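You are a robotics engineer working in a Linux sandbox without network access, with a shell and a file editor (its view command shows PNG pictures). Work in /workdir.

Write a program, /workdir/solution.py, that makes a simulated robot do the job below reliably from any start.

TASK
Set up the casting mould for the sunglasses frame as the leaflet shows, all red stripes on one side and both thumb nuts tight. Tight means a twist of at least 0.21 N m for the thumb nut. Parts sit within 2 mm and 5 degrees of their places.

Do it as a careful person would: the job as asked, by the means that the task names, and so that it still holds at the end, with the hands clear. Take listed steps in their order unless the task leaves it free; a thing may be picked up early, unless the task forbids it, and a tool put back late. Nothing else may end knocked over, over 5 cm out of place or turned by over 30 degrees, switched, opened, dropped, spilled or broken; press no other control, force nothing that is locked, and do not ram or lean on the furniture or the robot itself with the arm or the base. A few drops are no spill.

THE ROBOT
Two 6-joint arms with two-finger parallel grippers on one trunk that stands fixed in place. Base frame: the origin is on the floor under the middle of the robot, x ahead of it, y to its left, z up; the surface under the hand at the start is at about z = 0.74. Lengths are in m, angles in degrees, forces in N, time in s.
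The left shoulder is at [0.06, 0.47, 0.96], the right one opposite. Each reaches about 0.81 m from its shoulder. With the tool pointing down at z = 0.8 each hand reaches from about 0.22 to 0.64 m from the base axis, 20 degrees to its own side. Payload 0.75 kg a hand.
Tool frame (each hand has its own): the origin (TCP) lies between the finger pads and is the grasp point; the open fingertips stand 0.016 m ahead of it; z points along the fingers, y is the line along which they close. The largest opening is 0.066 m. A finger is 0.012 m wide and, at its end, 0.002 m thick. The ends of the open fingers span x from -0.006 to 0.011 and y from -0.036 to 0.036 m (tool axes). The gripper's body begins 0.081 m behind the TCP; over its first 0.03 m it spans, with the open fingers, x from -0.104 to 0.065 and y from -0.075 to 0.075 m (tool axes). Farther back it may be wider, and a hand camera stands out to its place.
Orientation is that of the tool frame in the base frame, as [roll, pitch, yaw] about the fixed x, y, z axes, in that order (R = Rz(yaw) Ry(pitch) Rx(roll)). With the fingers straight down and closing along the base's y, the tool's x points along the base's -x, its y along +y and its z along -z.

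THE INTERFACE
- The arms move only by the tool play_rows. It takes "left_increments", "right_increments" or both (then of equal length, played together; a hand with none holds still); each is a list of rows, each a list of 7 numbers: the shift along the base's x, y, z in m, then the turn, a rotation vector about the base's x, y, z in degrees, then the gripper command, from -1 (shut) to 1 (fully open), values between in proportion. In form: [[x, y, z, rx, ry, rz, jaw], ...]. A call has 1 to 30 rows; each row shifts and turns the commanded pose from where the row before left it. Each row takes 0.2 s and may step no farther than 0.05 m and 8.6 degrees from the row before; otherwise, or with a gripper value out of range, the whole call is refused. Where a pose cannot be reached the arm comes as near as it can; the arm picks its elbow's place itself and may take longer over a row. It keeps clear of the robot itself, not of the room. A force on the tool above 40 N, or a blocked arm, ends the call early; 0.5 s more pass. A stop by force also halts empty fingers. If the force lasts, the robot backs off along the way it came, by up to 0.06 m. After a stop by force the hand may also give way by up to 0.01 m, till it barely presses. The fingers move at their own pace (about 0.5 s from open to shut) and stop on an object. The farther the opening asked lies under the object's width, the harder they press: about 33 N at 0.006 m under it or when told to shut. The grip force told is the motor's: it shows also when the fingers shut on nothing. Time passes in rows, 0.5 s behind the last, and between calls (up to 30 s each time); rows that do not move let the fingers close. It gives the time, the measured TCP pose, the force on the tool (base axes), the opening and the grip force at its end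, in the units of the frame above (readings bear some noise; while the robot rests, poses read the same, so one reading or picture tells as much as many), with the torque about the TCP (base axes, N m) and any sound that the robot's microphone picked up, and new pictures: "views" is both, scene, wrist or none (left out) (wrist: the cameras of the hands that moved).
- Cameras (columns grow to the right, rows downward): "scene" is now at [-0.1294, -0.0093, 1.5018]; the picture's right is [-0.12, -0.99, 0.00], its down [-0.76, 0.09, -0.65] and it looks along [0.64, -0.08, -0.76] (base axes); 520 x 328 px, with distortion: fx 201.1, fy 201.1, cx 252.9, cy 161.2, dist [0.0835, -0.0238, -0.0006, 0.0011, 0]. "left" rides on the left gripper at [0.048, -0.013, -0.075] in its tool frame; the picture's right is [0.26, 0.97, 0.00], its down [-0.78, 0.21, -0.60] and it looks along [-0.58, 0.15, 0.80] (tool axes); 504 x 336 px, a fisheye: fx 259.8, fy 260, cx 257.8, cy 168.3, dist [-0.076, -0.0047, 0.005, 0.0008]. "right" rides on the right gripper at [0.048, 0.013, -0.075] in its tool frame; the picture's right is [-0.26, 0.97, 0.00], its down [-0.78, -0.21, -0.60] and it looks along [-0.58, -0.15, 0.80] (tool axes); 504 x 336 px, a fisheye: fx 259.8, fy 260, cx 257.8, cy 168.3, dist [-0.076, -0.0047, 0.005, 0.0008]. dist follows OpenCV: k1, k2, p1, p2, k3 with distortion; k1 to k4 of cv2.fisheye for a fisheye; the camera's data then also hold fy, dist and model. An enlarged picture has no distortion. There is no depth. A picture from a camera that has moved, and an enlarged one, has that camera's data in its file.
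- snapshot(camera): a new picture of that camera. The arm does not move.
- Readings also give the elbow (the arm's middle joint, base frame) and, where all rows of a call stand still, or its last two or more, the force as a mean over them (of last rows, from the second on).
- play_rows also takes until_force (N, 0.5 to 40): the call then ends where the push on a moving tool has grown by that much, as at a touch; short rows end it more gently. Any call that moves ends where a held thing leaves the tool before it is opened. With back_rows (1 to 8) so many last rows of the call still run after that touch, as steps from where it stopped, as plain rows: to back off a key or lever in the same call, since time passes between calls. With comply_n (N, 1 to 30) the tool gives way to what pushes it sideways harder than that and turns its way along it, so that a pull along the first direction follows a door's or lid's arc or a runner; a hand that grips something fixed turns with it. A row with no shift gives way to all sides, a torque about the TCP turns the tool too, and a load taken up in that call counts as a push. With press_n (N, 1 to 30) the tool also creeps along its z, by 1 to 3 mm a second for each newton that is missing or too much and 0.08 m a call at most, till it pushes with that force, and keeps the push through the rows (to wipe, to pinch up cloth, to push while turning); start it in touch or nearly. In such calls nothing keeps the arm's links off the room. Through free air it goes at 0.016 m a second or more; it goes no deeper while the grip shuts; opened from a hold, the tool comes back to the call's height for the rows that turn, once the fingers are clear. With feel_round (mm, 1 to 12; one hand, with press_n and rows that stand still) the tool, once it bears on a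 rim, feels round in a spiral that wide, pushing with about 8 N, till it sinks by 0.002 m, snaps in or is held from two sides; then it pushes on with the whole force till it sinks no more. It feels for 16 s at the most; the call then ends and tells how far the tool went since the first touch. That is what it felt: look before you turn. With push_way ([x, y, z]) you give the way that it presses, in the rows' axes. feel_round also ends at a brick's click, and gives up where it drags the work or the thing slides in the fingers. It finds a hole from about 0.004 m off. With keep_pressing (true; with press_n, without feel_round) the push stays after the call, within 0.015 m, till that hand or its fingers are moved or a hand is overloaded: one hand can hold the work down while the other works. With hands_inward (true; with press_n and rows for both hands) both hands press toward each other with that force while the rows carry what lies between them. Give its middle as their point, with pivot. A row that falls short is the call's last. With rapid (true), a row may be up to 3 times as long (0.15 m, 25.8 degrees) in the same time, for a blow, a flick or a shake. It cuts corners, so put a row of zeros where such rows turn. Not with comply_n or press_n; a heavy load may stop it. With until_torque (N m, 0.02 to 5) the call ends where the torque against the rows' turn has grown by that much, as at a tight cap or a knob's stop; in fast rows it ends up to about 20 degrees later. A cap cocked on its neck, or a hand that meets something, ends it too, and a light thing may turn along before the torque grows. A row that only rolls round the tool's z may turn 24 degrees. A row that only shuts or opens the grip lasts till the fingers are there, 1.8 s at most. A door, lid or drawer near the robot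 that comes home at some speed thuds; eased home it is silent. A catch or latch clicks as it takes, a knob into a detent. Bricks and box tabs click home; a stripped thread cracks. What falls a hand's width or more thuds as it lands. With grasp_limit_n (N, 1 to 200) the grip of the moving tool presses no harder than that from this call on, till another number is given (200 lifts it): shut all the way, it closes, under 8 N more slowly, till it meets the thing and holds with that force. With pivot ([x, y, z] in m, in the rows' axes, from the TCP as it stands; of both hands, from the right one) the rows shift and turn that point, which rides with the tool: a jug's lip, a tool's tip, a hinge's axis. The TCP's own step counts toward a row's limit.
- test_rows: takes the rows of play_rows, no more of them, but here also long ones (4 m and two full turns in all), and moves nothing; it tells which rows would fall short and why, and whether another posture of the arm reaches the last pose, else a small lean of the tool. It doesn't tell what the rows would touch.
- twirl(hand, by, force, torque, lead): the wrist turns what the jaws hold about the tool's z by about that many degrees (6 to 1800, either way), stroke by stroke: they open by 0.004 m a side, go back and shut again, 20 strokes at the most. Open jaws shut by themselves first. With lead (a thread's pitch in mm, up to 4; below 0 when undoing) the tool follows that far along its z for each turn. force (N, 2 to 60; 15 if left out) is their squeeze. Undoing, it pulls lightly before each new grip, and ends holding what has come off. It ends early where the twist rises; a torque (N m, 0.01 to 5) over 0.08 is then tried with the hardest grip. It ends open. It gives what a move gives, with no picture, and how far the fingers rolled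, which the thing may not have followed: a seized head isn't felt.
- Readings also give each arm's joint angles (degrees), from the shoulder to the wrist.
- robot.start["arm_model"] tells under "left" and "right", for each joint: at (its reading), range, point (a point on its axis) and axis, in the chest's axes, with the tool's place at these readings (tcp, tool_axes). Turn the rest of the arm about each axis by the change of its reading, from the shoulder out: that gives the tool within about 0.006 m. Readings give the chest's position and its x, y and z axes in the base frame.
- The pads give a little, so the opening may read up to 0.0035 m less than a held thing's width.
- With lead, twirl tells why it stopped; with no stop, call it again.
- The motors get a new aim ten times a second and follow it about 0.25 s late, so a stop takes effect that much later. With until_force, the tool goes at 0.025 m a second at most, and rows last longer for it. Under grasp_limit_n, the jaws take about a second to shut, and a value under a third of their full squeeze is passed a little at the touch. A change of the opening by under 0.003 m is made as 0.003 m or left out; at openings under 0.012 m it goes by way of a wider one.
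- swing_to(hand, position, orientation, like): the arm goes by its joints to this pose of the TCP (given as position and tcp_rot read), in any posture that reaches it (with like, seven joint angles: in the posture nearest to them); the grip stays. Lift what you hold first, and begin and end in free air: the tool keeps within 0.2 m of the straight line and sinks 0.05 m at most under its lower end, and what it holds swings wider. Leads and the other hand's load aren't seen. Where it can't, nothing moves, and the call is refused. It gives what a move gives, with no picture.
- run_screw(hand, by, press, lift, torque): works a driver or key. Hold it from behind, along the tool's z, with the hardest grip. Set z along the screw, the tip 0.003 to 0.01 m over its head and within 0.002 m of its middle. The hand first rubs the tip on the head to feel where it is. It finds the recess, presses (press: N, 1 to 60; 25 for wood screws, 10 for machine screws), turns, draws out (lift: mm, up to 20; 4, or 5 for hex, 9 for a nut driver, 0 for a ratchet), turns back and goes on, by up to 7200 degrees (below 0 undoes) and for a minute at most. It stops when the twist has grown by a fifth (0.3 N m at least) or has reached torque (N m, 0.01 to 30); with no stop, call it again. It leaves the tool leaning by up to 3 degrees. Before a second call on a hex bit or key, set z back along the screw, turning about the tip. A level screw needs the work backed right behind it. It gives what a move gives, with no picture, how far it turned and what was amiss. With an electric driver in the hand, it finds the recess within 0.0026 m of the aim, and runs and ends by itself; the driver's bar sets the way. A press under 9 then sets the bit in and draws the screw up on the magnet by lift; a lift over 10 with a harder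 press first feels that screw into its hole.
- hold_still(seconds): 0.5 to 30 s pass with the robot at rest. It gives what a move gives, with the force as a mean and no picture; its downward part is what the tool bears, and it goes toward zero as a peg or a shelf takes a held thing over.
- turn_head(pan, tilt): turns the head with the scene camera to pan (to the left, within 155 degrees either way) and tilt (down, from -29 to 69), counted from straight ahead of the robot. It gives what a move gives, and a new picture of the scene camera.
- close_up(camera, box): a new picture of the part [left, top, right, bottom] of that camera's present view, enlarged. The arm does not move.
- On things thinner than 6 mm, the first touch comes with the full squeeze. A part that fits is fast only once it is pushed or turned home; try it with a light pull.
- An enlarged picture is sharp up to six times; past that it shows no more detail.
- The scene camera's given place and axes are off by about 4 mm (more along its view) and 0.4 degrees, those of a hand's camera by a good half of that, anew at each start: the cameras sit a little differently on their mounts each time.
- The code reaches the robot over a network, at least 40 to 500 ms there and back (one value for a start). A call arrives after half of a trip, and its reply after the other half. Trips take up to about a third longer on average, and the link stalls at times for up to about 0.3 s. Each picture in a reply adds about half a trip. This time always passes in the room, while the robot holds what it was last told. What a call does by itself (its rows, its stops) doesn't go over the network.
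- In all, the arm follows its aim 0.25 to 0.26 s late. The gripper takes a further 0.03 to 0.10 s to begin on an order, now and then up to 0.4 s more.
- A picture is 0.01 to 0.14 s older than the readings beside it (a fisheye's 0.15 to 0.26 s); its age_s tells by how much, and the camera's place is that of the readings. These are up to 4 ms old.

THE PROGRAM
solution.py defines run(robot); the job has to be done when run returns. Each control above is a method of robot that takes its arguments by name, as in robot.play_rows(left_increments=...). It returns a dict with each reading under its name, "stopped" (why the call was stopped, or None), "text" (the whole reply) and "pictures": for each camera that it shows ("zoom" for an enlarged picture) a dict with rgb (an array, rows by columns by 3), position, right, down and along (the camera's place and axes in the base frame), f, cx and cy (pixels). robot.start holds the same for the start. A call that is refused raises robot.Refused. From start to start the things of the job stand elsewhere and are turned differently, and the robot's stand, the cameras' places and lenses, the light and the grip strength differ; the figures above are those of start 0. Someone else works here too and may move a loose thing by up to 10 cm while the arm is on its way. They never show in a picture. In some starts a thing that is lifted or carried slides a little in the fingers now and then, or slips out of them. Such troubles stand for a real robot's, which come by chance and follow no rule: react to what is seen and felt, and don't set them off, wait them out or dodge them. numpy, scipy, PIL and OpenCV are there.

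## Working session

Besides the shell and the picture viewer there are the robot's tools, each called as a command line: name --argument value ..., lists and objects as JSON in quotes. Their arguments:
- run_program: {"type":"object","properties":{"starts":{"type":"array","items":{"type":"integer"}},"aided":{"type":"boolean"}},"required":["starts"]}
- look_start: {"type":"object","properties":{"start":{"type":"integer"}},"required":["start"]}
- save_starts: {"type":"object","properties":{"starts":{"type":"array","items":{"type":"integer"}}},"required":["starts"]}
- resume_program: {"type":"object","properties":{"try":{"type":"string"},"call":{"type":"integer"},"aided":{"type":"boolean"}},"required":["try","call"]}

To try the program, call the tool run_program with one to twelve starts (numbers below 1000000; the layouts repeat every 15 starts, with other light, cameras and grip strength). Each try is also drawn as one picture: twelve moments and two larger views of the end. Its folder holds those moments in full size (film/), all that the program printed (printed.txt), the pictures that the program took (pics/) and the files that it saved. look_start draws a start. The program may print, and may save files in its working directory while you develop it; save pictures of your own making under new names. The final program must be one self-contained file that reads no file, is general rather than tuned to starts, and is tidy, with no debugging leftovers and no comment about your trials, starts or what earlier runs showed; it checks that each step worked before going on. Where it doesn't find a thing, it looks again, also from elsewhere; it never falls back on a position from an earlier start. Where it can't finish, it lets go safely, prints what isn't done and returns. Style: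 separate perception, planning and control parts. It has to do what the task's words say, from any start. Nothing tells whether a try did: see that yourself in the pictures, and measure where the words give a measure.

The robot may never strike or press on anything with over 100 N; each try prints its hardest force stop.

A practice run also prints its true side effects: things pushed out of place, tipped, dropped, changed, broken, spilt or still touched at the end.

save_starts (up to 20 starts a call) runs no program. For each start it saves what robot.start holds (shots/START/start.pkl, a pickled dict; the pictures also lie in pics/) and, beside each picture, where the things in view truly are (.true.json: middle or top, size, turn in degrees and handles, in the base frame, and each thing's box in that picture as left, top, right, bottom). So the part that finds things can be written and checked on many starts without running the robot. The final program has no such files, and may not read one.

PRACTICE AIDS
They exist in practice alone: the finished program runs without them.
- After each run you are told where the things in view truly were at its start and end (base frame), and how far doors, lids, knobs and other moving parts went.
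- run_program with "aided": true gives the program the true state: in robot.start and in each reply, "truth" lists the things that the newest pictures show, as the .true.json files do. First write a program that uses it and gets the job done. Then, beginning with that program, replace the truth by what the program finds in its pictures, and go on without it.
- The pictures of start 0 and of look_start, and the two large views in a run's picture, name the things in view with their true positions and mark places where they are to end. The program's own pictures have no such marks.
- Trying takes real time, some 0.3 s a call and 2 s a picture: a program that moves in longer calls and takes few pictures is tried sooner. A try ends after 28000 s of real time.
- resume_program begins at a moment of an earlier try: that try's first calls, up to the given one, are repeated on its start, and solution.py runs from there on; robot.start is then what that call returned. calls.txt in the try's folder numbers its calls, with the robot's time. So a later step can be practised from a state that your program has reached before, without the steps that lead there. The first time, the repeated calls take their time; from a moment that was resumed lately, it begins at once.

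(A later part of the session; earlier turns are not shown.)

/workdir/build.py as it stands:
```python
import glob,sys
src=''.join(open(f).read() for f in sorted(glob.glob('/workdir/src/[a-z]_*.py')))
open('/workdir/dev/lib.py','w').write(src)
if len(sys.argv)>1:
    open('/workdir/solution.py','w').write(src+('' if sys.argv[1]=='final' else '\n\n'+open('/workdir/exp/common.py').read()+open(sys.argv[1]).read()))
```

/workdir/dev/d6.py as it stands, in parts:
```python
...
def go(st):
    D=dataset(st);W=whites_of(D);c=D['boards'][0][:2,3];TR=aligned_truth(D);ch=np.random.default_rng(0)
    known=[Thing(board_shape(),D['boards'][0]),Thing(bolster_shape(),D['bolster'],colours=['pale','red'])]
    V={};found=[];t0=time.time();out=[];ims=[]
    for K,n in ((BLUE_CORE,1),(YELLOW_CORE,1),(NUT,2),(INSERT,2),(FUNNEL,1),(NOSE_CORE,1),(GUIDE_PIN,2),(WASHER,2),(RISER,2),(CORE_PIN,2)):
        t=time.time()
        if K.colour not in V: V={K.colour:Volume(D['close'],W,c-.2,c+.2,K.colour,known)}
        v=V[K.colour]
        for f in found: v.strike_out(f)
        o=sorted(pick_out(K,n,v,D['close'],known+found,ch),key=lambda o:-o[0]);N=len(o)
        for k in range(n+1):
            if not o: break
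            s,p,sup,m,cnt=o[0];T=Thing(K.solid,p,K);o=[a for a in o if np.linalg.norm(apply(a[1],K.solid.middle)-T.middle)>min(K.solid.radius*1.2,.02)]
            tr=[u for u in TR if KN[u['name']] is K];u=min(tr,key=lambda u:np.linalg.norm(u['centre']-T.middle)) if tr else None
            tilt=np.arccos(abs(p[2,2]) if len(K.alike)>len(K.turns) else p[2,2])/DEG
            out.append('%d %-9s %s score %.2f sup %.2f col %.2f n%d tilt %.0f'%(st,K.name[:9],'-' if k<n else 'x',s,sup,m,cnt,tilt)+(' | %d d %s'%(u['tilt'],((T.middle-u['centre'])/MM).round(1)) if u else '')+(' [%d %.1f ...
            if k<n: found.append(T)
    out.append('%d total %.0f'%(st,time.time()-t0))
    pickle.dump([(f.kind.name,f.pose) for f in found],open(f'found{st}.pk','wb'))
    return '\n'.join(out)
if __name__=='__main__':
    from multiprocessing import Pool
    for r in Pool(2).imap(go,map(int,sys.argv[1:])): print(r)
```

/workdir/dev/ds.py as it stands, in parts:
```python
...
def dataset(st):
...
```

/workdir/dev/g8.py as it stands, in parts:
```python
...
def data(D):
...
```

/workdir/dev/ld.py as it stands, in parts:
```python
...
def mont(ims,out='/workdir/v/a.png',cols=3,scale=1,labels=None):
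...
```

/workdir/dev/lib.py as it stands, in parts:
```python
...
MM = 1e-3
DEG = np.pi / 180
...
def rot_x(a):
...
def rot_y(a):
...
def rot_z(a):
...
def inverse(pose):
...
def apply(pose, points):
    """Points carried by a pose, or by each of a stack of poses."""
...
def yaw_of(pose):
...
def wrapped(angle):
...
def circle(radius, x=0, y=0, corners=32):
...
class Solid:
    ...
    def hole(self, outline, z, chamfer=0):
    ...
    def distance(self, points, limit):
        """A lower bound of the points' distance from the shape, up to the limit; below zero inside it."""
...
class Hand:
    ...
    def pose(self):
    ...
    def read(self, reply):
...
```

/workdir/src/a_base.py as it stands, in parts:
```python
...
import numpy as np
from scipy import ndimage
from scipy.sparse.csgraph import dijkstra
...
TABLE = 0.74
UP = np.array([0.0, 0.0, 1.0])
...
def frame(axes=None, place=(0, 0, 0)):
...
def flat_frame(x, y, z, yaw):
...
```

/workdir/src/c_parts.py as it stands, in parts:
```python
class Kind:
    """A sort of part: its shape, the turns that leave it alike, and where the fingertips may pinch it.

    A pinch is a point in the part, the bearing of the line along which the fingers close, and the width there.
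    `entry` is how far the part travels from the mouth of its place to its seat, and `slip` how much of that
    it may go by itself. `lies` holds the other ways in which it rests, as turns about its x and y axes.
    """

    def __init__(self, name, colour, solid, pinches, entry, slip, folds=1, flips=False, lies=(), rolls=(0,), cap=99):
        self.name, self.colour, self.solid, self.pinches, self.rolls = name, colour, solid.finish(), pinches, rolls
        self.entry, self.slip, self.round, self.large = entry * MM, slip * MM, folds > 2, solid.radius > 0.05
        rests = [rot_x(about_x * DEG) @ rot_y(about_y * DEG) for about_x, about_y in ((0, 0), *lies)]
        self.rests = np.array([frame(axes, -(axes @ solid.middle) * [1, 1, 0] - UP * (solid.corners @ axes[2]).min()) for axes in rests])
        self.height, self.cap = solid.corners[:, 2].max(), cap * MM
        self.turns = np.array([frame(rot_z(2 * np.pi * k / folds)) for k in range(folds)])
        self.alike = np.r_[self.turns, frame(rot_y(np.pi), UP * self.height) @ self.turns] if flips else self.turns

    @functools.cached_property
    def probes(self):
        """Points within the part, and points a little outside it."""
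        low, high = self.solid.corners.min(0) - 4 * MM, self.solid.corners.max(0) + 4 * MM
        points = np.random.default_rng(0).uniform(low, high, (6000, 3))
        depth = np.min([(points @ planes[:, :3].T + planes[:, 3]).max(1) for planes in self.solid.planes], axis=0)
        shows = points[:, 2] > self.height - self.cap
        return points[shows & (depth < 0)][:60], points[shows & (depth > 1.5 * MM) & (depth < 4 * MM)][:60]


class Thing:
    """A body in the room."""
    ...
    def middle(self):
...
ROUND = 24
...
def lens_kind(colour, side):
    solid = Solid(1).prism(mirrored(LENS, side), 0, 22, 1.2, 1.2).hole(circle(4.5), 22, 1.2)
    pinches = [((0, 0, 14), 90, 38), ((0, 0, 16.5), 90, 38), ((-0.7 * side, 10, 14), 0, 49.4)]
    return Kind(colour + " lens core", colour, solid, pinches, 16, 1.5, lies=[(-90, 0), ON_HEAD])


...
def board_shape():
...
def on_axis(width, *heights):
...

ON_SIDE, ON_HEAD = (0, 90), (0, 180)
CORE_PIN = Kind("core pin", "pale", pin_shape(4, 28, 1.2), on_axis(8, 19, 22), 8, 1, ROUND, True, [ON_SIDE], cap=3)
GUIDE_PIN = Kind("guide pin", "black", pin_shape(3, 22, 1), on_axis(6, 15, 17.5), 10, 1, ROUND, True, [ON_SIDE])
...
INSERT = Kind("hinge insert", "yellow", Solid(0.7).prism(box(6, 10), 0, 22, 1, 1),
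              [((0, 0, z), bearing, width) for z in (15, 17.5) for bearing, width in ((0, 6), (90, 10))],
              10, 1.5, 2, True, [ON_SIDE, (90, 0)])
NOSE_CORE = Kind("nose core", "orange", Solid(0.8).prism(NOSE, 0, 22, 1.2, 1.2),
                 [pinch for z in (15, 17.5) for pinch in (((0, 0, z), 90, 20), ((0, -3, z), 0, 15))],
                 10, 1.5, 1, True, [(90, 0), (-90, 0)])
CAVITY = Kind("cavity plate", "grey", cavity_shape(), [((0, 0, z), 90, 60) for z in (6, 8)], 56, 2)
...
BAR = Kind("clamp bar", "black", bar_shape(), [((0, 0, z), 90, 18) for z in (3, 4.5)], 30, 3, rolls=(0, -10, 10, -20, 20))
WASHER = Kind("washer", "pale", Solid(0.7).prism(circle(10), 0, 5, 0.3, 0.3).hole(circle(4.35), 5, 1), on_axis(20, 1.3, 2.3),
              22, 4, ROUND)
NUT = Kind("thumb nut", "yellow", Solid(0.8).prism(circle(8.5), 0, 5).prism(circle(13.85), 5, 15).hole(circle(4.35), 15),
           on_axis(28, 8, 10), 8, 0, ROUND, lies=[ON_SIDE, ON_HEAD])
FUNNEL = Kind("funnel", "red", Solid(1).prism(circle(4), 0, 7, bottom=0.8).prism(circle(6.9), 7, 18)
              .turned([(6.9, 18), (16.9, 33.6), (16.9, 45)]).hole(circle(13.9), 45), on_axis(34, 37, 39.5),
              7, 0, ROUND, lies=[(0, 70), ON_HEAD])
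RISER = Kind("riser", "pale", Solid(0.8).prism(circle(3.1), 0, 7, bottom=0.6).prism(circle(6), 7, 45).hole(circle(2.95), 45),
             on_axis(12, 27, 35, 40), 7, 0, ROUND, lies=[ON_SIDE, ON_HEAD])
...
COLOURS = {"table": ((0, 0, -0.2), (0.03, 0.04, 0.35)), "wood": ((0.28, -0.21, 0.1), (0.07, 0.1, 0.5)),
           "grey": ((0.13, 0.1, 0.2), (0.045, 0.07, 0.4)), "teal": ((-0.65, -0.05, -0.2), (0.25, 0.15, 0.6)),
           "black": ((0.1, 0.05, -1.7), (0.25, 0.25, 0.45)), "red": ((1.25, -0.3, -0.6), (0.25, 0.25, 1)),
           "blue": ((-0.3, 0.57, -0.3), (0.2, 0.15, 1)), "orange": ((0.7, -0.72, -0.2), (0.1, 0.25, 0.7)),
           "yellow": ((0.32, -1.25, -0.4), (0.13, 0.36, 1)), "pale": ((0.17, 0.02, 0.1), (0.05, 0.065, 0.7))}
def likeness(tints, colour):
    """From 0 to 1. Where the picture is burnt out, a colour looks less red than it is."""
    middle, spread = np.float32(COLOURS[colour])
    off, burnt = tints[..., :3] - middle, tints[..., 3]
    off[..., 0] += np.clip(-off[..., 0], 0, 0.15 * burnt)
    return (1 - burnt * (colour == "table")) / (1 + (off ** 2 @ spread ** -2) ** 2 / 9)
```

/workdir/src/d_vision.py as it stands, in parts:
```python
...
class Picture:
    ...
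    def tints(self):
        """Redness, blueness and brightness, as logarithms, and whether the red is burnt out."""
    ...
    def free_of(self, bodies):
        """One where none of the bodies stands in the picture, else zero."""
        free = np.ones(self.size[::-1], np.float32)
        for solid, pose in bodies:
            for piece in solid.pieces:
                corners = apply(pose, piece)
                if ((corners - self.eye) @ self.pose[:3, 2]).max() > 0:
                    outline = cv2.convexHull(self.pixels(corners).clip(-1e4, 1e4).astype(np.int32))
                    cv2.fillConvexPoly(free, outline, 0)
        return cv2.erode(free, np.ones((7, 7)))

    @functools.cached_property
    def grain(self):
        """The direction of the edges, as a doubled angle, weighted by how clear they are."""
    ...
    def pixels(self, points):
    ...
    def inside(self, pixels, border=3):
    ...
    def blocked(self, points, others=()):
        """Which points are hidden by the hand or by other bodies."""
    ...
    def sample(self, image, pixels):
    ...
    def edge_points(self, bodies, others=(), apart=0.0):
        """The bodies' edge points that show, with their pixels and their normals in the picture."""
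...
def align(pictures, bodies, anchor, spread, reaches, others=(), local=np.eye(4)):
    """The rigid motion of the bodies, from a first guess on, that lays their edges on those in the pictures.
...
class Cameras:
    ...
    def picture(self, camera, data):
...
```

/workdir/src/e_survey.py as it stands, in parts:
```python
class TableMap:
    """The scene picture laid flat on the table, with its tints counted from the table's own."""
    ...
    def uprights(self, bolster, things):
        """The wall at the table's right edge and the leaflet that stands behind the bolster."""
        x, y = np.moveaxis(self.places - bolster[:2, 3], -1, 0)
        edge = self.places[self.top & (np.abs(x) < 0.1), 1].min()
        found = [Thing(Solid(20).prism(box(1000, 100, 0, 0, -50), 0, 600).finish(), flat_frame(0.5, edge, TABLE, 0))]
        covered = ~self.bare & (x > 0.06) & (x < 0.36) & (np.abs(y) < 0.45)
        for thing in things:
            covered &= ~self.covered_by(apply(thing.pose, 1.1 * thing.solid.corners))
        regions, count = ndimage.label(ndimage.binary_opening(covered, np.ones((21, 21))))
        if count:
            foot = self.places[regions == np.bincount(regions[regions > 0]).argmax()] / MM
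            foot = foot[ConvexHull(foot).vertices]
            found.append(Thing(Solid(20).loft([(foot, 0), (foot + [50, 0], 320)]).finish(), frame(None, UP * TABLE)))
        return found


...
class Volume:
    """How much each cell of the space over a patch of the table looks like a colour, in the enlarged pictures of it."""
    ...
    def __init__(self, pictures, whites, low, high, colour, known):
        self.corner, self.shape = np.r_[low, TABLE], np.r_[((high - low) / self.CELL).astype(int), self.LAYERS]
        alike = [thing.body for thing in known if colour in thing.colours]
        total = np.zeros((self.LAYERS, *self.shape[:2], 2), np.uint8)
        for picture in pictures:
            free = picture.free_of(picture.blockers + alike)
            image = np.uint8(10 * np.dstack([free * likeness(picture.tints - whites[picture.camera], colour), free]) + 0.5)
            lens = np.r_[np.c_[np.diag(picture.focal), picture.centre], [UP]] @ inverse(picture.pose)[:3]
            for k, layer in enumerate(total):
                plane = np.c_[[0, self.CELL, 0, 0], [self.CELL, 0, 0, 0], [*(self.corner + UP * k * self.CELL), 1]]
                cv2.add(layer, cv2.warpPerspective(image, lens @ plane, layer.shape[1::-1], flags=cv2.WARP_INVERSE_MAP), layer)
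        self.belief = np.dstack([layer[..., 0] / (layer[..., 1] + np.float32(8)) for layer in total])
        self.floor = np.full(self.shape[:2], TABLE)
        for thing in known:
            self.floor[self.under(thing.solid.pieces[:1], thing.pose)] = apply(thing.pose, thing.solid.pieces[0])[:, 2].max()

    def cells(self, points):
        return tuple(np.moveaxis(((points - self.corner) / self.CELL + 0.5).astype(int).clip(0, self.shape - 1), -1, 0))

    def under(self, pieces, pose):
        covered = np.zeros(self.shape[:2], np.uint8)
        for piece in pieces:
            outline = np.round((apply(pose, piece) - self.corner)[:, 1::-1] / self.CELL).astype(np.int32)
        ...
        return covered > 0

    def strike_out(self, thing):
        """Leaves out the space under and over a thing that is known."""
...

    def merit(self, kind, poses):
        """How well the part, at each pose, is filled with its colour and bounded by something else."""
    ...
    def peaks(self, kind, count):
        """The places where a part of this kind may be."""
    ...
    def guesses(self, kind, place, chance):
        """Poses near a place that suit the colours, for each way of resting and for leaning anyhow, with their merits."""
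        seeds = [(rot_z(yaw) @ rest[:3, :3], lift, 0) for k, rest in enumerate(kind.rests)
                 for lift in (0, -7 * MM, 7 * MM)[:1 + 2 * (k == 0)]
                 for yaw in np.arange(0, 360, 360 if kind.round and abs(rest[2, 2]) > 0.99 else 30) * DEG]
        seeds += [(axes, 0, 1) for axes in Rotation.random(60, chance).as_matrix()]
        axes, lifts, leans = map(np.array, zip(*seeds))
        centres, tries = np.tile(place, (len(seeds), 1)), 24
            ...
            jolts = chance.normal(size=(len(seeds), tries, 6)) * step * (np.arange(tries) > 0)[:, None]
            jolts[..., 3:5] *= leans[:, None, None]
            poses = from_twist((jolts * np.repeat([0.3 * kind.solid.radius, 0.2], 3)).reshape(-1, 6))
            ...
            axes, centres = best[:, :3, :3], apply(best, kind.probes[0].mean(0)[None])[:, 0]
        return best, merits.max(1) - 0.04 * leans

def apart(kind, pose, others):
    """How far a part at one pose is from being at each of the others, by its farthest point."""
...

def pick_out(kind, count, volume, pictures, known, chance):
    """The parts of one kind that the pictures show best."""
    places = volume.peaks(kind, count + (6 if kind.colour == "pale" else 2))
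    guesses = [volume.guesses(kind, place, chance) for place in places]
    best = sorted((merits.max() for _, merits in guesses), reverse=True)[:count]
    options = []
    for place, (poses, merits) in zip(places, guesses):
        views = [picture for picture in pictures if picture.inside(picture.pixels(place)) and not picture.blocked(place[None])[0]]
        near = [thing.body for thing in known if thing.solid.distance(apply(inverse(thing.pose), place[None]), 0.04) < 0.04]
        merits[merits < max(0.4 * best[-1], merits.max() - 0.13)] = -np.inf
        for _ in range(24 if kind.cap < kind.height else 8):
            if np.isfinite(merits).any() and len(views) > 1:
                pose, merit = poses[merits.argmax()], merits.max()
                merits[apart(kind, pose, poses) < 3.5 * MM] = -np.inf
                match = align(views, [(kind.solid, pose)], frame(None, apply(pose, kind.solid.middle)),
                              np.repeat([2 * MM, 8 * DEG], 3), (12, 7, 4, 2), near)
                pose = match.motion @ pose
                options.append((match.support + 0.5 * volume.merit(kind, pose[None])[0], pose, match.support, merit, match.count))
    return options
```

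```bash
cd /workdir && sed -i 's/^from scipy import ndimage/from scipy import ndimage/' src/a_base.py && python3 - <<'E'
s=open('src/e_survey.py').read()
s=s.replace("flat_frame(0.5, edge, TABLE, 0))]","flat_frame(0.5, edge, TABLE, 0), colours=COLOURS)]").replace("frame(None, UP * TABLE)))","frame(None, UP * TABLE), colours=COLOURS))")
open('src/e_survey.py','w').write(s)
E
python3 build.py; cd dev; python3 - <<'E'
s=open('d6.py').read()
s=s.replace("    V={};found","    known+=TableMap(D['table']).uprights(D['bolster'],known+[Thing(board_shape(),D['boards'][1])])\n    V={};found")
s=s.replace("            out.append('%d %-9s","            ok=u is not None and np.linalg.norm(T.middle-u['centre'])<.004 and abs(tilt-u['tilt'])<5\n            sc[k<n].append((round(s,2),K.name[:6]))\n            if (k<n)!=ok or (k<n and s<.8) or (k==n and s>.75): out.append('%d %-9s")
s=s.replace("out=[];ims=[]","out=[];sc={True:[],False:[]}").replace("out.append('%d total %.0f'%(st,time.time()-t0))","out.append('%d total %.0f'%(st,time.time()-t0)+' min true %s max false %s'%(min(sc[True]),max(sc[False])))")
s=s.replace("round(s,2)","round(float(s),2)").replace("+(' [%d %.1fs]'%(N,time.time()-t) if k==0 else '')","+' at %s'%T.middle")
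open('d6.py','w').write(s)
E
OMP_NUM_THREADS=1 python3 d6.py 0 1 2 3 5 6 7 8 9 11 12 13 14
```

```text
0 hinge ins - score 0.59 sup 0.44 col 0.30 n265 tilt 3 | 0 d [  63.5 -160.5   16.3] at [ 0.528 -0.383  0.772]
0 funnel    - score 0.52 sup 0.30 col 0.43 n1148 tilt 78 | 0 d [ 7.4 -4.  -7.8] at [ 0.595 -0.329  0.759]
0 riser     - score 0.69 sup 0.55 col 0.31 n245 tilt 90 | 0 d [ 67.6  28.5 -15.9] at [ 0.7   -0.222  0.746]
0 core pin  x score 0.85 sup 0.60 col 0.53 n138 tilt 69 | 0 d [-104.6   72.8    3.2] at [ 0.524 -0.233  0.757]
0 total 17 min true (0.52, 'funnel') max false (0.85, 'core p')
1 yellow le - score 0.79 sup 0.55 col 0.44 n978 tilt 179 | 0 d [ 0.3 -0.2  0. ] at [ 0.348 -0.264  0.763]
1 guide pin - score 0.78 sup 0.62 col 0.34 n244 tilt 3 | 0 d [-0.2  0.5  0.7] at [ 0.582 -0.376  0.752]
1 total 17 min true (0.78, 'guide ') max false (0.68, 'guide ')
2 hinge ins - score 0.42 sup 0.31 col 0.28 n409 tilt 11 | 0 d [ 140.3 -188.    18.3] at [ 0.531 -0.379  0.769]
2 guide pin x score 0.76 sup 0.55 col 0.39 n291 tilt 27 | 0 d [-6.6  5.  11.8] at [ 0.455 -0.449  0.763]
2 total 16 min true (0.42, 'hinge ') max false (0.76, 'guide ')
3 yellow le - score 0.57 sup 0.43 col 0.35 n1420 tilt 176 | 0 d [-3.2 -2.4  1.2] at [ 0.46  -0.252  0.764]
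3 thumb nut - score 0.97 sup 0.76 col 0.55 n825 tilt 1 | 0 d [ 45.2 -85.7   1.4] at [ 0.6   -0.434  0.76 ]
3 washer    x score 0.80 sup 0.56 col 0.46 n655 tilt 90 | 0 d [ -27.6 -163.7    0.1] at [ 0.549 -0.451  0.761]
3 core pin  x score 0.80 sup 0.83 col 0.44 n64 tilt 1 | 0 d [-12.5  50.7   1.5] at [ 0.701 -0.189  0.755]
3 total 17 min true (0.57, 'yellow') max false (0.8, 'washer')
5 yellow le - score 0.73 sup 0.51 col 0.46 n1364 tilt 176 | 0 d [0.6 0.4 1.3] at [ 0.41  -0.231  0.764]
5 hinge ins - score 0.94 sup 0.81 col 0.43 n17 tilt 88 | 0 d [-57.1 -36.7   5.1] at [ 0.433 -0.222  0.756]
5 hinge ins x score 0.82 sup 0.59 col 0.42 n760 tilt 0 | 0 d [-0.6  0.2  0.2] at [ 0.489 -0.185  0.751]
5 total 19 min true (0.73, 'yellow') max false (0.82, 'hinge ')
6 yellow le - score 0.69 sup 0.50 col 0.40 n635 tilt 172 | 0 d [-2.2  0.7  1.2] at [ 0.353 -0.264  0.764]
6 hinge ins - score 0.57 sup 0.36 col 0.47 n391 tilt 4 | 0 d [-39.9  -0.9   0.3] at [ 0.377 -0.273  0.756]
6 total 18 min true (0.57, 'hinge ') max false (0.68, 'guide ')
7 thumb nut - score 0.98 sup 0.73 col 0.49 n632 tilt 50 | 0 d [-170.9  251.5   -5.1] at [ 0.429 -0.19   0.754]
7 nose core - score 0.70 sup 0.45 col 0.54 n769 tilt 83 | 90 d [0.6 0.8 0.7] at [ 0.662 -0.249  0.748]
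7 total 16 min true (0.7, 'nose c') max false (0.75, 'core p')
8 nose core - score 0.68 sup 0.53 col 0.33 n554 tilt 83 | 90 d [ 0.3 -0.3  2.3] at [ 0.654 -0.257  0.749]
8 guide pin - score 0.57 sup 0.45 col 0.20 n361 tilt 66 | 0 d [195.1 268.7  -7.2] at [ 0.622 -0.189  0.744]
8 guide pin - score 0.56 sup 0.44 col 0.33 n213 tilt 46 | 0 d [ 61.  -19.7  -2.8] at [ 0.488 -0.478  0.748]
8 core pin  - score 0.71 sup 0.48 col 0.44 n367 tilt 44 | 0 d [150.8 -65.6  11.7] at [ 0.514 -0.286  0.766]
8 total 17 min true (0.56, 'guide ') max false (0.7, 'washer')
9 yellow le - score 0.74 sup 0.58 col 0.38 n757 tilt 2 | 0 d [0.7 1.1 0.3] at [ 0.391 -0.212  0.763]
9 hinge ins - score 0.68 sup 0.44 col 0.52 n528 tilt 11 | 0 d [-16.9 -36.4  20.3] at [ 0.614 -0.375  0.771]
9 core pin  x score 0.81 sup 0.47 col 0.70 n286 tilt 86 | 0 d [ 144.2 -106.7    1.8] at [ 0.505 -0.455  0.756]
9 total 17 min true (0.68, 'hinge ') max false (0.81, 'core p')
11 yellow le - score 0.65 sup 0.51 col 0.33 n1591 tilt 1 | 0 d [-0.5  0.4  0.3] at [ 0.453 -0.299  0.763]
11 hinge ins - score 0.93 sup 0.66 col 0.52 n311 tilt 17 | 0 d [ 2.6 -2.4 -0.2] at [ 0.592 -0.51   0.751]
11 hinge ins - score 0.68 sup 0.50 col 0.41 n96 tilt 4 | 0 d [248.    7.3   0.6] at [ 0.662 -0.253  0.752]
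11 washer    - score 0.97 sup 0.74 col 0.44 n1014 tilt 179 | 0 d [-0.4  0.2  1.1] at [ 0.567 -0.337  0.762]
11 core pin  x score 0.78 sup 0.78 col 0.50 n34 tilt 2 | 0 d [226.5 -29.1   5.5] at [ 0.639 -0.454  0.76 ]
11 total 15 min true (0.65, 'yellow') max false (0.78, 'core p')
12 yellow le - score 0.83 sup 0.63 col 0.43 n1030 tilt 174 | 0 d [-0.5 -1.1 -1.4] at [ 0.461 -0.315  0.762]
12 washer    x score 0.78 sup 0.54 col 0.48 n374 tilt 91 | 0 d [65.8 -9.7  4. ] at [ 0.636 -0.291  0.765]
12 core pin  - score 1.07 sup 0.85 col 0.48 n15 tilt 0 | 0 d [133.6 138.5  -0. ] at [ 0.648 -0.297  0.759]
12 core pin  x score 0.98 sup 0.74 col 0.49 n276 tilt 2 | 0 d [-0.5  0.5  0.7] at [ 0.514 -0.476  0.76 ]
12 total 16 min true (0.8, 'guide ') max false (0.98, 'core p')
13 yellow le - score 0.52 sup 0.33 col 0.44 n946 tilt 97 | 0 d [-1.   7.6  4.8] at [ 0.387 -0.199  0.768]
13 hinge ins - score 0.66 sup 0.49 col 0.42 n83 tilt 70 | 0 d [ 120.5 -231.6   -0.8] at [ 0.566 -0.45   0.755]
13 core pin  x score 0.78 sup 0.62 col 0.47 n56 tilt 1 | 0 d [198.  -12.7  -5.4] at [ 0.642 -0.436  0.754]
13 total 15 min true (0.52, 'yellow') max false (0.78, 'core p')
14 yellow le - score 0.79 sup 0.62 col 0.37 n924 tilt 179 | 0 d [-0.7 -0.3  0.7] at [ 0.356 -0.249  0.764]
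14 hinge ins - score 0.53 sup 0.44 col 0.35 n195 tilt 83 | 0 d [ -12.2 -167.7    3.8] at [ 0.425 -0.356  0.755]
14 guide pin - score 0.71 sup 0.58 col 0.30 n122 tilt 45 | 0 d [ -89.2 -267.    -1.1] at [ 0.447 -0.452  0.75 ]
14 total 15 min true (0.53, 'hinge ') max false (0.68, 'guide ')
```

```bash
cd /workdir && python3 - <<'E'
s=open('src/d_vision.py').read()
s=s.replace('''                corners = apply(pose, piece)
                if ((corners - self.eye) @ self.pose[:3, 2]).max() > 0:
                    outline = cv2.convexHull(self.pixels(corners).clip(-1e4, 1e4).astype(np.int32))
                    cv2.fillConvexPoly(free, outline, 0)
''','''                corners = apply(pose, piece)
                depth = (corners - self.eye) @ self.pose[:3, 2] - 0.02
                ahead, behind = corners[depth > 0], corners[depth <= 0]
                share = depth[depth > 0, None, None] / (depth[depth > 0, None, None] - depth[depth <= 0, None])
                cut = (ahead[:, None] + share * (behind - ahead[:, None])).reshape(-1, 3)
                if len(ahead):
                    cv2.fillConvexPoly(free, cv2.convexHull(self.pixels(np.r_[ahead, cut]).astype(np.int32)), 0)
''')
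open('src/d_vision.py','w').write(s)
s=open('src/e_survey.py').read()
s=s.replace("options.append((match.support + 0.5 * volume","options.append((match.support * match.count / (match.count + 20) + 0.5 * volume")
open('src/e_survey.py','w').write(s)
E
python3 build.py; cd dev; python3 - <<'E'
s=open('d6.py').read()
s=s.replace("            if k<n: found.append(T)","""            if k<n and (not ok or s<.7):
                for cc,Tt in ((T.middle,T),)+(((u['centre'],None),) if u and not ok else ()):
                    row=[]
                    for P in D['close'][::-1]:
                        if P.inside(P.pixels(cc),10) and not P.blocked(cc[None])[0]:
                            im=P.data['rgb'].copy()
                            if Tt:
                                for a,b in P.edge_points([T.body])[1][::2]: im[int(round(b)),int(round(a))]=(255,0,255)
                            z=int(P.focal[0]/np.linalg.norm(P.eye-cc)*.07)
                            row.append(cv2.resize(cv2.getRectSubPix(im,(z,z),tuple(map(float,P.pixels(cc)))),(160,160),interpolation=cv2.INTER_CUBIC))
                    row=(row[-4:]+[np.zeros((160,160,3),np.uint8)]*4)[:4];cv2.putText(row[0],'%d %s'%(st,K.name[:8] if Tt else 'truth'),(3,14),0,.5,(0,255,255),1);ims+=row
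            if k<n: found.append(T)""").replace("out=[];sc=","out=[];ims=[];sc=").replace("return '\\n'.join(out)","return '\\n'.join(out),ims")
s=s.replace("    for r in Pool(2).imap(go,map(int,sys.argv[1:])): print(r)","    I=[]\n    for r,ims in Pool(2).imap(go,map(int,sys.argv[1:])): print(r);I+=ims\n    mont(I[:144],cols=12)")
s=s.replace("(k<n and s<.8) or (k==n and s>.75)","(k<n and s<.7) or (k==n and s>.72)")
open('d6.py','w').write(s)
E
OMP_NUM_THREADS=1 python3 d6.py 0 1 2 3 5 6 7 8 9 11 12 13 14
```

```text
0 hinge ins - score 0.62 sup 0.54 col 0.42 n120 tilt 11 | 0 d [ 98.8 -59.1   0.2] at [ 0.466 -0.347  0.751]
0 core pin  x score 0.72 sup 0.63 col 0.39 n214 tilt 35 | 0 d [-112.6   21.2   12.5] at [ 0.516 -0.285  0.766]
0 total 14 min true (0.62, 'hinge ') max false (0.72, 'core p')
1 total 15 min true (0.75, 'guide ') max false (0.66, 'core p')
2 thumb nut - score 0.55 sup 0.43 col 0.31 n1065 tilt 136 | 0 d [ 1.3 -1.5  6.8] at [ 0.356 -0.345  0.766]
2 total 14 min true (0.55, 'thumb ') max false (0.71, 'core p')
3 yellow le - score 0.55 sup 0.41 col 0.35 n1598 tilt 3 | 0 d [-2.9 -1.2  1.4] at [ 0.46  -0.25   0.764]
3 thumb nut - score 0.95 sup 0.75 col 0.50 n865 tilt 1 | 0 d [ 45.2 -85.7   1.3] at [ 0.6   -0.434  0.76 ]
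3 hinge ins - score 0.65 sup 0.59 col 0.40 n145 tilt 1 | 0 d [ 51.6 -88.1  -5.2] at [ 0.572 -0.35   0.751]
3 washer    x score 0.78 sup 0.56 col 0.46 n655 tilt 90 | 0 d [ -27.6 -163.7    0.1] at [ 0.549 -0.451  0.761]
3 total 14 min true (0.55, 'yellow') max false (0.78, 'washer')
5 yellow le - score 0.72 sup 0.51 col 0.46 n1364 tilt 176 | 0 d [0.6 0.4 1.3] at [ 0.41  -0.231  0.764]
5 total 15 min true (0.72, 'yellow') max false (0.67, 'core p')
6 total 14 min true (0.83, 'hinge ') max false (0.65, 'washer')
7 thumb nut - score 0.95 sup 0.73 col 0.49 n632 tilt 50 | 0 d [-170.9  251.5   -5.1] at [ 0.429 -0.19   0.754]
7 total 14 min true (0.78, 'guide ') max false (0.69, 'core p')
8 nose core - score 0.70 sup 0.56 col 0.31 n525 tilt 71 | 90 d [ 0.4 -0.6  0.1] at [ 0.654 -0.258  0.747]
8 guide pin - score 0.67 sup 0.51 col 0.40 n331 tilt 49 | 0 d [121.    1.5  -3.9] at [ 0.548 -0.457  0.747]
8 core pin  - score 0.72 sup 0.53 col 0.41 n408 tilt 45 | 0 d [149.1 -67.1  11.9] at [ 0.513 -0.287  0.766]
8 total 15 min true (0.67, 'guide ') max false (0.7, 'core p')
9 hinge ins - score 0.66 sup 0.44 col 0.52 n528 tilt 11 | 0 d [-16.9 -36.4  20.3] at [ 0.614 -0.375  0.771]
9 core pin  x score 0.78 sup 0.47 col 0.70 n286 tilt 86 | 0 d [ 144.2 -106.7    1.8] at [ 0.505 -0.455  0.756]
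9 total 14 min true (0.66, 'hinge ') max false (0.78, 'core p')
11 yellow le - score 0.52 sup 0.38 col 0.32 n1452 tilt 8 | 0 d [-3.1  2.   0.6] at [ 0.451 -0.298  0.764]
11 hinge ins - score 0.89 sup 0.66 col 0.52 n311 tilt 17 | 0 d [ 2.6 -2.4 -0.2] at [ 0.592 -0.51   0.751]
11 hinge ins - score 0.59 sup 0.50 col 0.41 n96 tilt 4 | 0 d [248.    7.3   0.6] at [ 0.662 -0.253  0.752]
11 washer    - score 0.95 sup 0.74 col 0.44 n1014 tilt 179 | 0 d [-0.4  0.2  1.1] at [ 0.567 -0.337  0.762]
11 total 13 min true (0.52, 'yellow') max false (0.69, 'core p')
12 yellow le - score 0.81 sup 0.63 col 0.43 n1036 tilt 174 | 0 d [-0.6 -1.1 -1.3] at [ 0.461 -0.315  0.762]
12 washer    x score 0.74 sup 0.54 col 0.42 n370 tilt 91 | 0 d [65.5 -9.7  4.5] at [ 0.636 -0.291  0.766]
12 core pin  x score 0.78 sup 0.85 col 0.38 n52 tilt 28 | 0 d [136.2 136.9   6. ] at [ 0.65  -0.298  0.765]
12 total 14 min true (0.75, 'guide ') max false (0.78, 'core p')
13 yellow le - score 0.51 sup 0.33 col 0.44 n946 tilt 97 | 0 d [-1.   7.6  4.8] at [ 0.387 -0.199  0.768]
13 hinge ins - score 0.57 sup 0.49 col 0.42 n83 tilt 70 | 0 d [ 120.5 -231.6   -0.8] at [ 0.566 -0.45   0.755]
13 washer    x score 0.72 sup 0.51 col 0.44 n460 tilt 90 | 0 d [ 136.3 -151.8   -8.9] at [ 0.638 -0.436  0.752]
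13 total 14 min true (0.51, 'yellow') max false (0.72, 'washer')
14 hinge ins - score 0.49 sup 0.44 col 0.35 n195 tilt 83 | 0 d [ -12.2 -167.7    3.8] at [ 0.425 -0.356  0.755]
14 guide pin - score 0.63 sup 0.58 col 0.30 n122 tilt 45 | 0 d [ -89.2 -267.    -1.1] at [ 0.447 -0.452  0.75 ]
14 total 14 min true (0.49, 'hinge ') max false (0.63, 'washer')
```

View /workdir/v/a.png

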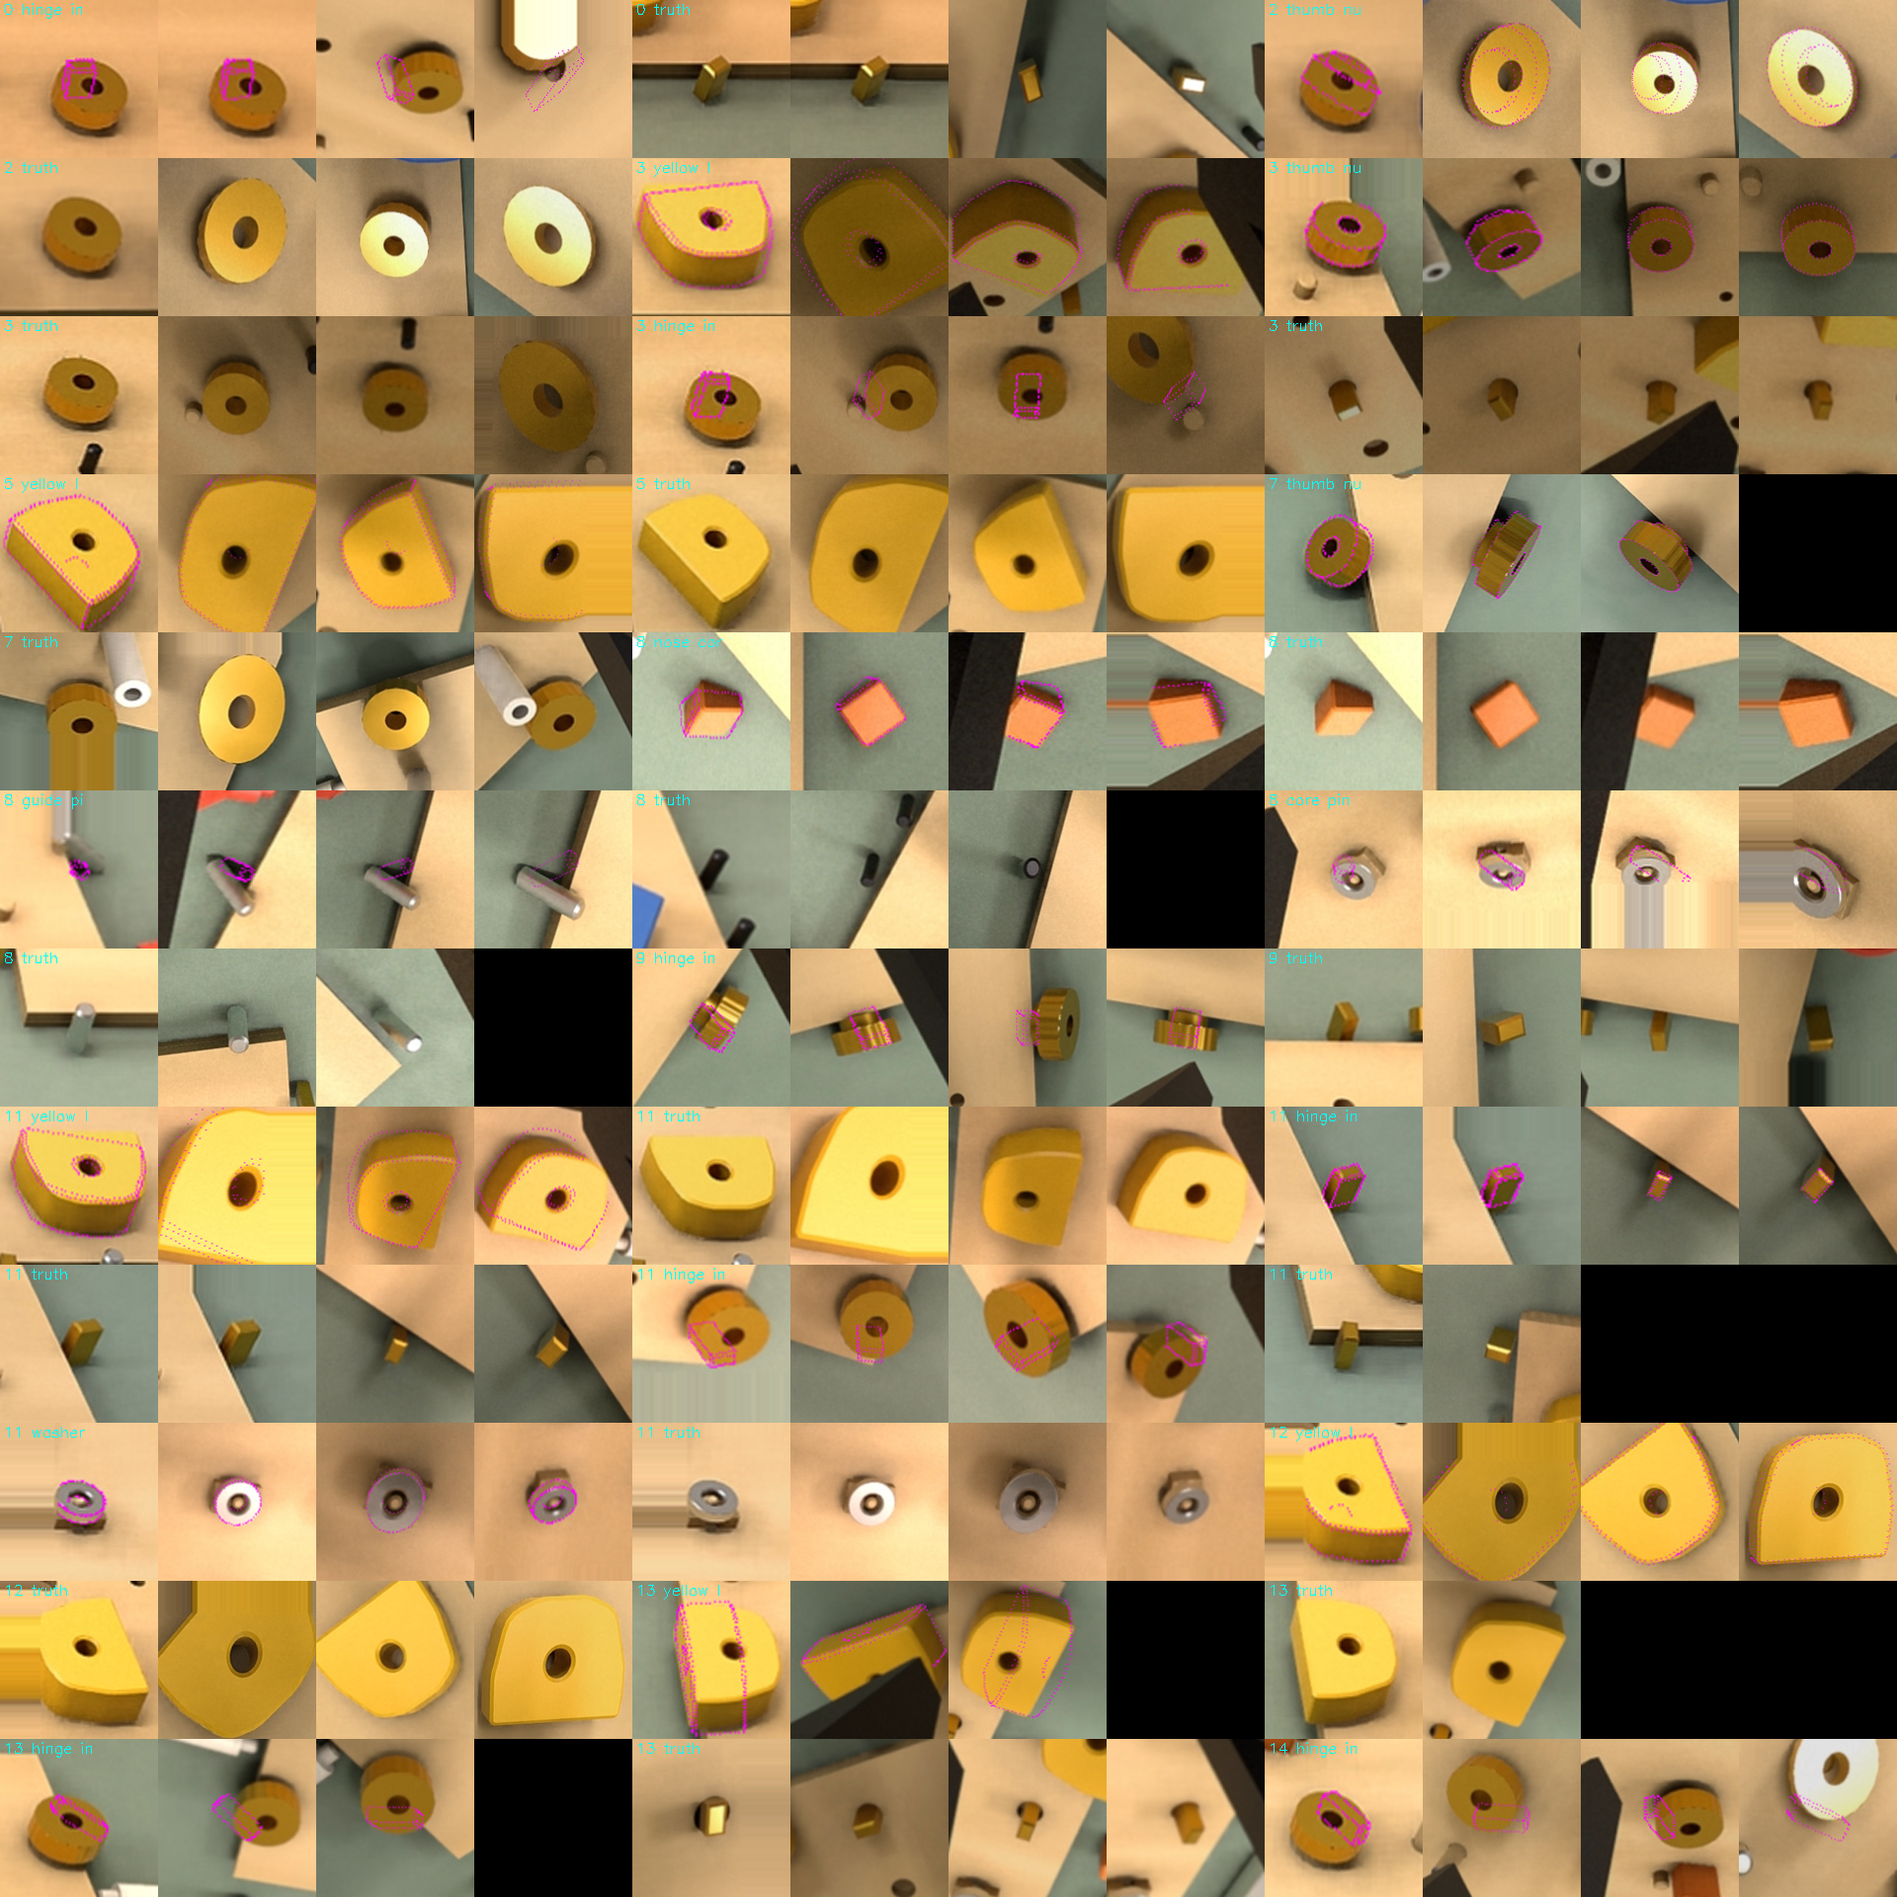

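```bash
cd /workdir && python3 - <<'E'
s=open('src/c_parts.py').read()
s=s.replace('''        rests = [rot_x(about_x * DEG) @ rot_y(about_y * DEG) for about_x, about_y in ((0, 0), *lies)]
''','''        rests = [rot_y(tilt * DEG) @ rot_z(-bearing * DEG) for tilt, bearing in ((0, 0), *lies)]
''').replace("`lies` holds the other ways in which it rests, as turns about its x and y axes.","`lies` holds the other ways in which it rests: tipped by an angle towards a bearing.")
s=s.replace("ON_SIDE, ON_HEAD = (0, 90), (0, 180)","ON_SIDE, ON_HEAD = (90, 0), (180, 0)").replace("lies=[(-90, 0), ON_HEAD]","lies=[(90, 90), (180, 0)]")
s=s.replace("[ON_SIDE, (90, 0)]","[ON_SIDE, (90, 90)]").replace("[(90, 0), (-90, 0)]","[(90, -90), (90, 12.7)]").replace("[(0, 70), ON_HEAD]","[(70, 0), ON_HEAD]")
s=s.replace('''    off[..., 0] += np.clip(-off[..., 0], 0, 0.15 * burnt)
''','''    off[..., 0] += np.clip(-off[..., 0], 0, 0.15 * burnt)
    off[..., 1] -= np.clip(off[..., 1], 0, 0.3 * burnt * max(-middle[1], 0))
''')
s=s.replace("22, 4, ROUND)","22, 4, ROUND, True)").replace(".hole(circle(4.35), 5, 1), on_axis(20",".hole(circle(4.35), 5, 1), on_axis(20")
open('src/c_parts.py','w').write(s)
s=open('src/e_survey.py').read()
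s=s.replace('''        alike = [thing.body for thing in known if colour in thing.colours]
''','''        alike = [thing.body for thing in known if colour in thing.colours or thing.solid.radius < 0.05]
''')
s=s.replace("free = picture.free_of(picture.blockers + alike)","free = picture.free_of(picture.blockers + alike) * (1 - 0.6 * picture.tints[..., 3])")
a=s.index('    def strike_out');b=s.index('    def merit(')
s=s[:a]+s[b:]
s=s.replace('''        for thing in known:
            self.floor[self.under(thing.solid.pieces[:1], thing.pose)] = apply(thing.pose, thing.solid.pieces[0])[:, 2].max()
''','''        for thing in known:
            corners = apply(thing.pose, thing.solid.pieces[0])
            outline = cv2.convexHull(np.round((corners - self.corner)[:, 1::-1] / self.CELL).astype(np.int32))
            under = cv2.fillConvexPoly(np.zeros(self.shape[:2], np.uint8), outline, 1) > 0
            self.floor[under] = np.maximum(self.floor[under], corners[:, 2].max() if thing.solid.radius > 0.05 else 0)
''')
a=s.index('    def under(');b=s.index('    def merit(')
s=s[:a]+s[b:]
s=s.replace('''        seeds = [(rot_z(yaw) @ rest[:3, :3], lift, 0) for k, rest''','''        seeds = [(rot_z(yaw) @ rest[:3, :3], lift, min(k, 1)) for k, rest''')
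s=s.replace("seeds += [(axes, 0, 1) for","seeds += [(axes, 0, 2) for").replace("axes, lifts, leans = ","axes, lifts, sorts = ").replace("*= leans[:, None, None]","*= (sorts == 2)[:, None, None]")
s=s.replace("return best, merits.max(1) - 0.04 * leans","return best, merits.max(1), sorts")
s=s.replace('''        """Poses near a place that suit the colours, for each way of resting and for leaning anyhow, with their merits."""''','''        """Poses near a place that suit the colours, their merits, and whether they stand (0), lie (1) or lean (2)."""''')
s=s[:s.index('def pick_out')]+'''def pick_out(kind, count, volume, pictures, known, chance):
    """The parts of one kind that the pictures show best."""
    places = volume.peaks(kind, count + (7 if kind.colour == "pale" else 3))
    guesses = [volume.guesses(kind, place, chance) for place in places]
    least = 0.45 * min(sorted((merits.max() for _, merits, _ in guesses), reverse=True)[:count], default=0)
    options = []
    for place, (poses, merits, sorts) in zip(places, guesses):
        views = [picture for picture in pictures if picture.inside(picture.pixels(place)) and not picture.blocked(place[None])[0]]
        near = [thing.body for thing in known if thing.solid.distance(apply(inverse(thing.pose), place[None]), 0.04) < 0.04]
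        merits[merits < max(least, merits.max() - 0.2)] = -np.inf
        for sort in [0] * 6 + [1] * 4 + [2] * (20 if kind.cap < kind.height else 5) if len(views) > 1 else ():
            best = np.where(sorts == sort, merits, -np.inf)
            if np.isfinite(best.max()):
                pose = poses[best.argmax()]
                merits[apart(kind, pose, poses) < 3 * MM] = -np.inf
                match = align(views, [(kind.solid, pose)], frame(None, apply(pose, kind.solid.middle)),
                              np.array([2, 2, 1, 2, 2, 10] if sort < 2 else [2, 2, 2, 8, 8, 8]) * np.repeat([MM, DEG], 3), (14, 8, 4, 2), near)
                pose = match.motion @ pose
                options.append((match.support * match.count / (match.count + 20) + 0.5 * volume.merit(kind, pose[None])[0] - 0.02 * sort,
                                pose, match.support, best.max(), match.count))
    return options
'''
open('src/e_survey.py','w').write(s)
E
python3 build.py; cd dev; python3 - <<'E'
s=open('d6.py').read()
s=s.replace("""        if K.colour not in V: V={K.colour:Volume(D['close'],W,c-.2,c+.2,K.colour,known)}
        v=V[K.colour]
        for f in found: v.strike_out(f)
""","""        v=Volume(D['close'],W,c-.2,c+.2,K.colour,known+found)
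""").replace("(NUT,2),(INSERT,2),(FUNNEL,1),(NOSE_CORE,1),(GUIDE_PIN,2),(WASHER,2),(RISER,2),(CORE_PIN,2)","(FUNNEL,1),(NOSE_CORE,1),(NUT,2),(INSERT,2),(WASHER,2),(RISER,2),(CORE_PIN,2),(GUIDE_PIN,2)")
s=s.replace("ok=u is not None and np.linalg.norm(T.middle-u['centre'])<.004 and abs(tilt-u['tilt'])<5","ok=u is not None and np.linalg.norm(T.middle-u['centre'])<.004 and abs(tilt-u['tilt'])<5 or (K is NUT and st in (3,7) and k<n and s>.9)")
open('d6.py','w').write(s)
E
OMP_NUM_THREADS=1 python3 d6.py 0 1 2 3 5 6 7 8 9 11 12 13 14
```

```text
0 total 21 min true (0.76, 'guide ') max false (0.68, 'core p')
1 total 22 min true (0.72, 'guide ') max false (0.6, 'washer')
2 total 19 min true (0.82, 'hinge ') max false (0.6, 'washer')
3 total 21 min true (0.8, 'yellow') max false (0.68, 'washer')
5 total 20 min true (0.75, 'yellow') max false (0.55, 'washer')
6 riser     - score 0.77 sup 0.55 col 0.55 n1061 tilt 123 | 59 d [-0.3  1.3  0.9] at [ 0.511 -0.227  0.755]
6 total 20 min true (0.77, 'riser') max false (0.66, 'washer')
7 blue lens - score 0.84 sup 0.61 col 0.54 n1851 tilt 153 | 27 d [1.  0.4 0.2] at [ 0.514 -0.461  0.758]
7 total 21 min true (0.78, 'guide ') max false (0.64, 'washer')
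8 guide pin - score 0.53 sup 0.45 col 0.40 n142 tilt 30 | 0 d [-28.7  48.2   0.7] at [ 0.366 -0.408  0.752]
8 total 21 min true (0.53, 'guide ') max false (0.61, 'washer')
9 total 20 min true (0.78, 'guide ') max false (0.7, 'washer')
11 total 19 min true (0.8, 'guide ') max false (0.63, 'washer')
12 total 19 min true (0.74, 'guide ') max false (0.7, 'washer')
13 total 21 min true (0.73, 'yellow') max false (0.67, 'washer')
14 guide pin - score 0.50 sup 0.47 col 0.31 n120 tilt 18 | 0 d [-121.  -266.1    1.7] at [ 0.415 -0.451  0.753]
14 total 19 min true (0.5, 'guide ') max false (0.64, 'washer')
```

```bash
cd /workdir/dev && cat > d7.py <<'E'
from ds import *
ims=[]
for st in (0,1,2,3,5,7,8,9,11,12,13,14):
    D=dataset(st);b=D['boards'][0];B=flat_frame(*b[:3,3],wrapped(4*yaw_of(b))/4)
    g=np.linspace(.14,-.14,420);X,Y=np.meshgrid(g,g,indexing='ij');p=apply(B,np.dstack([X,Y,0*X+.0215]));L=[]
    for P in D['close']:
        uv=P.pixels(p);im=P.sample(P.rgb,uv);f=P.sample(P.free_of(P.blockers),uv)*P.inside(uv);im[f<.5]=np.nan;L.append(im)
    ims.append(np.nan_to_num(np.nanmean(L,0)).astype(np.uint8))
mont(ims,cols=4,labels=(0,1,2,3,5,7,8,9,11,12,13,14))
E
python3 d7.py 2>/dev/null
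```

```text
(no output)
```

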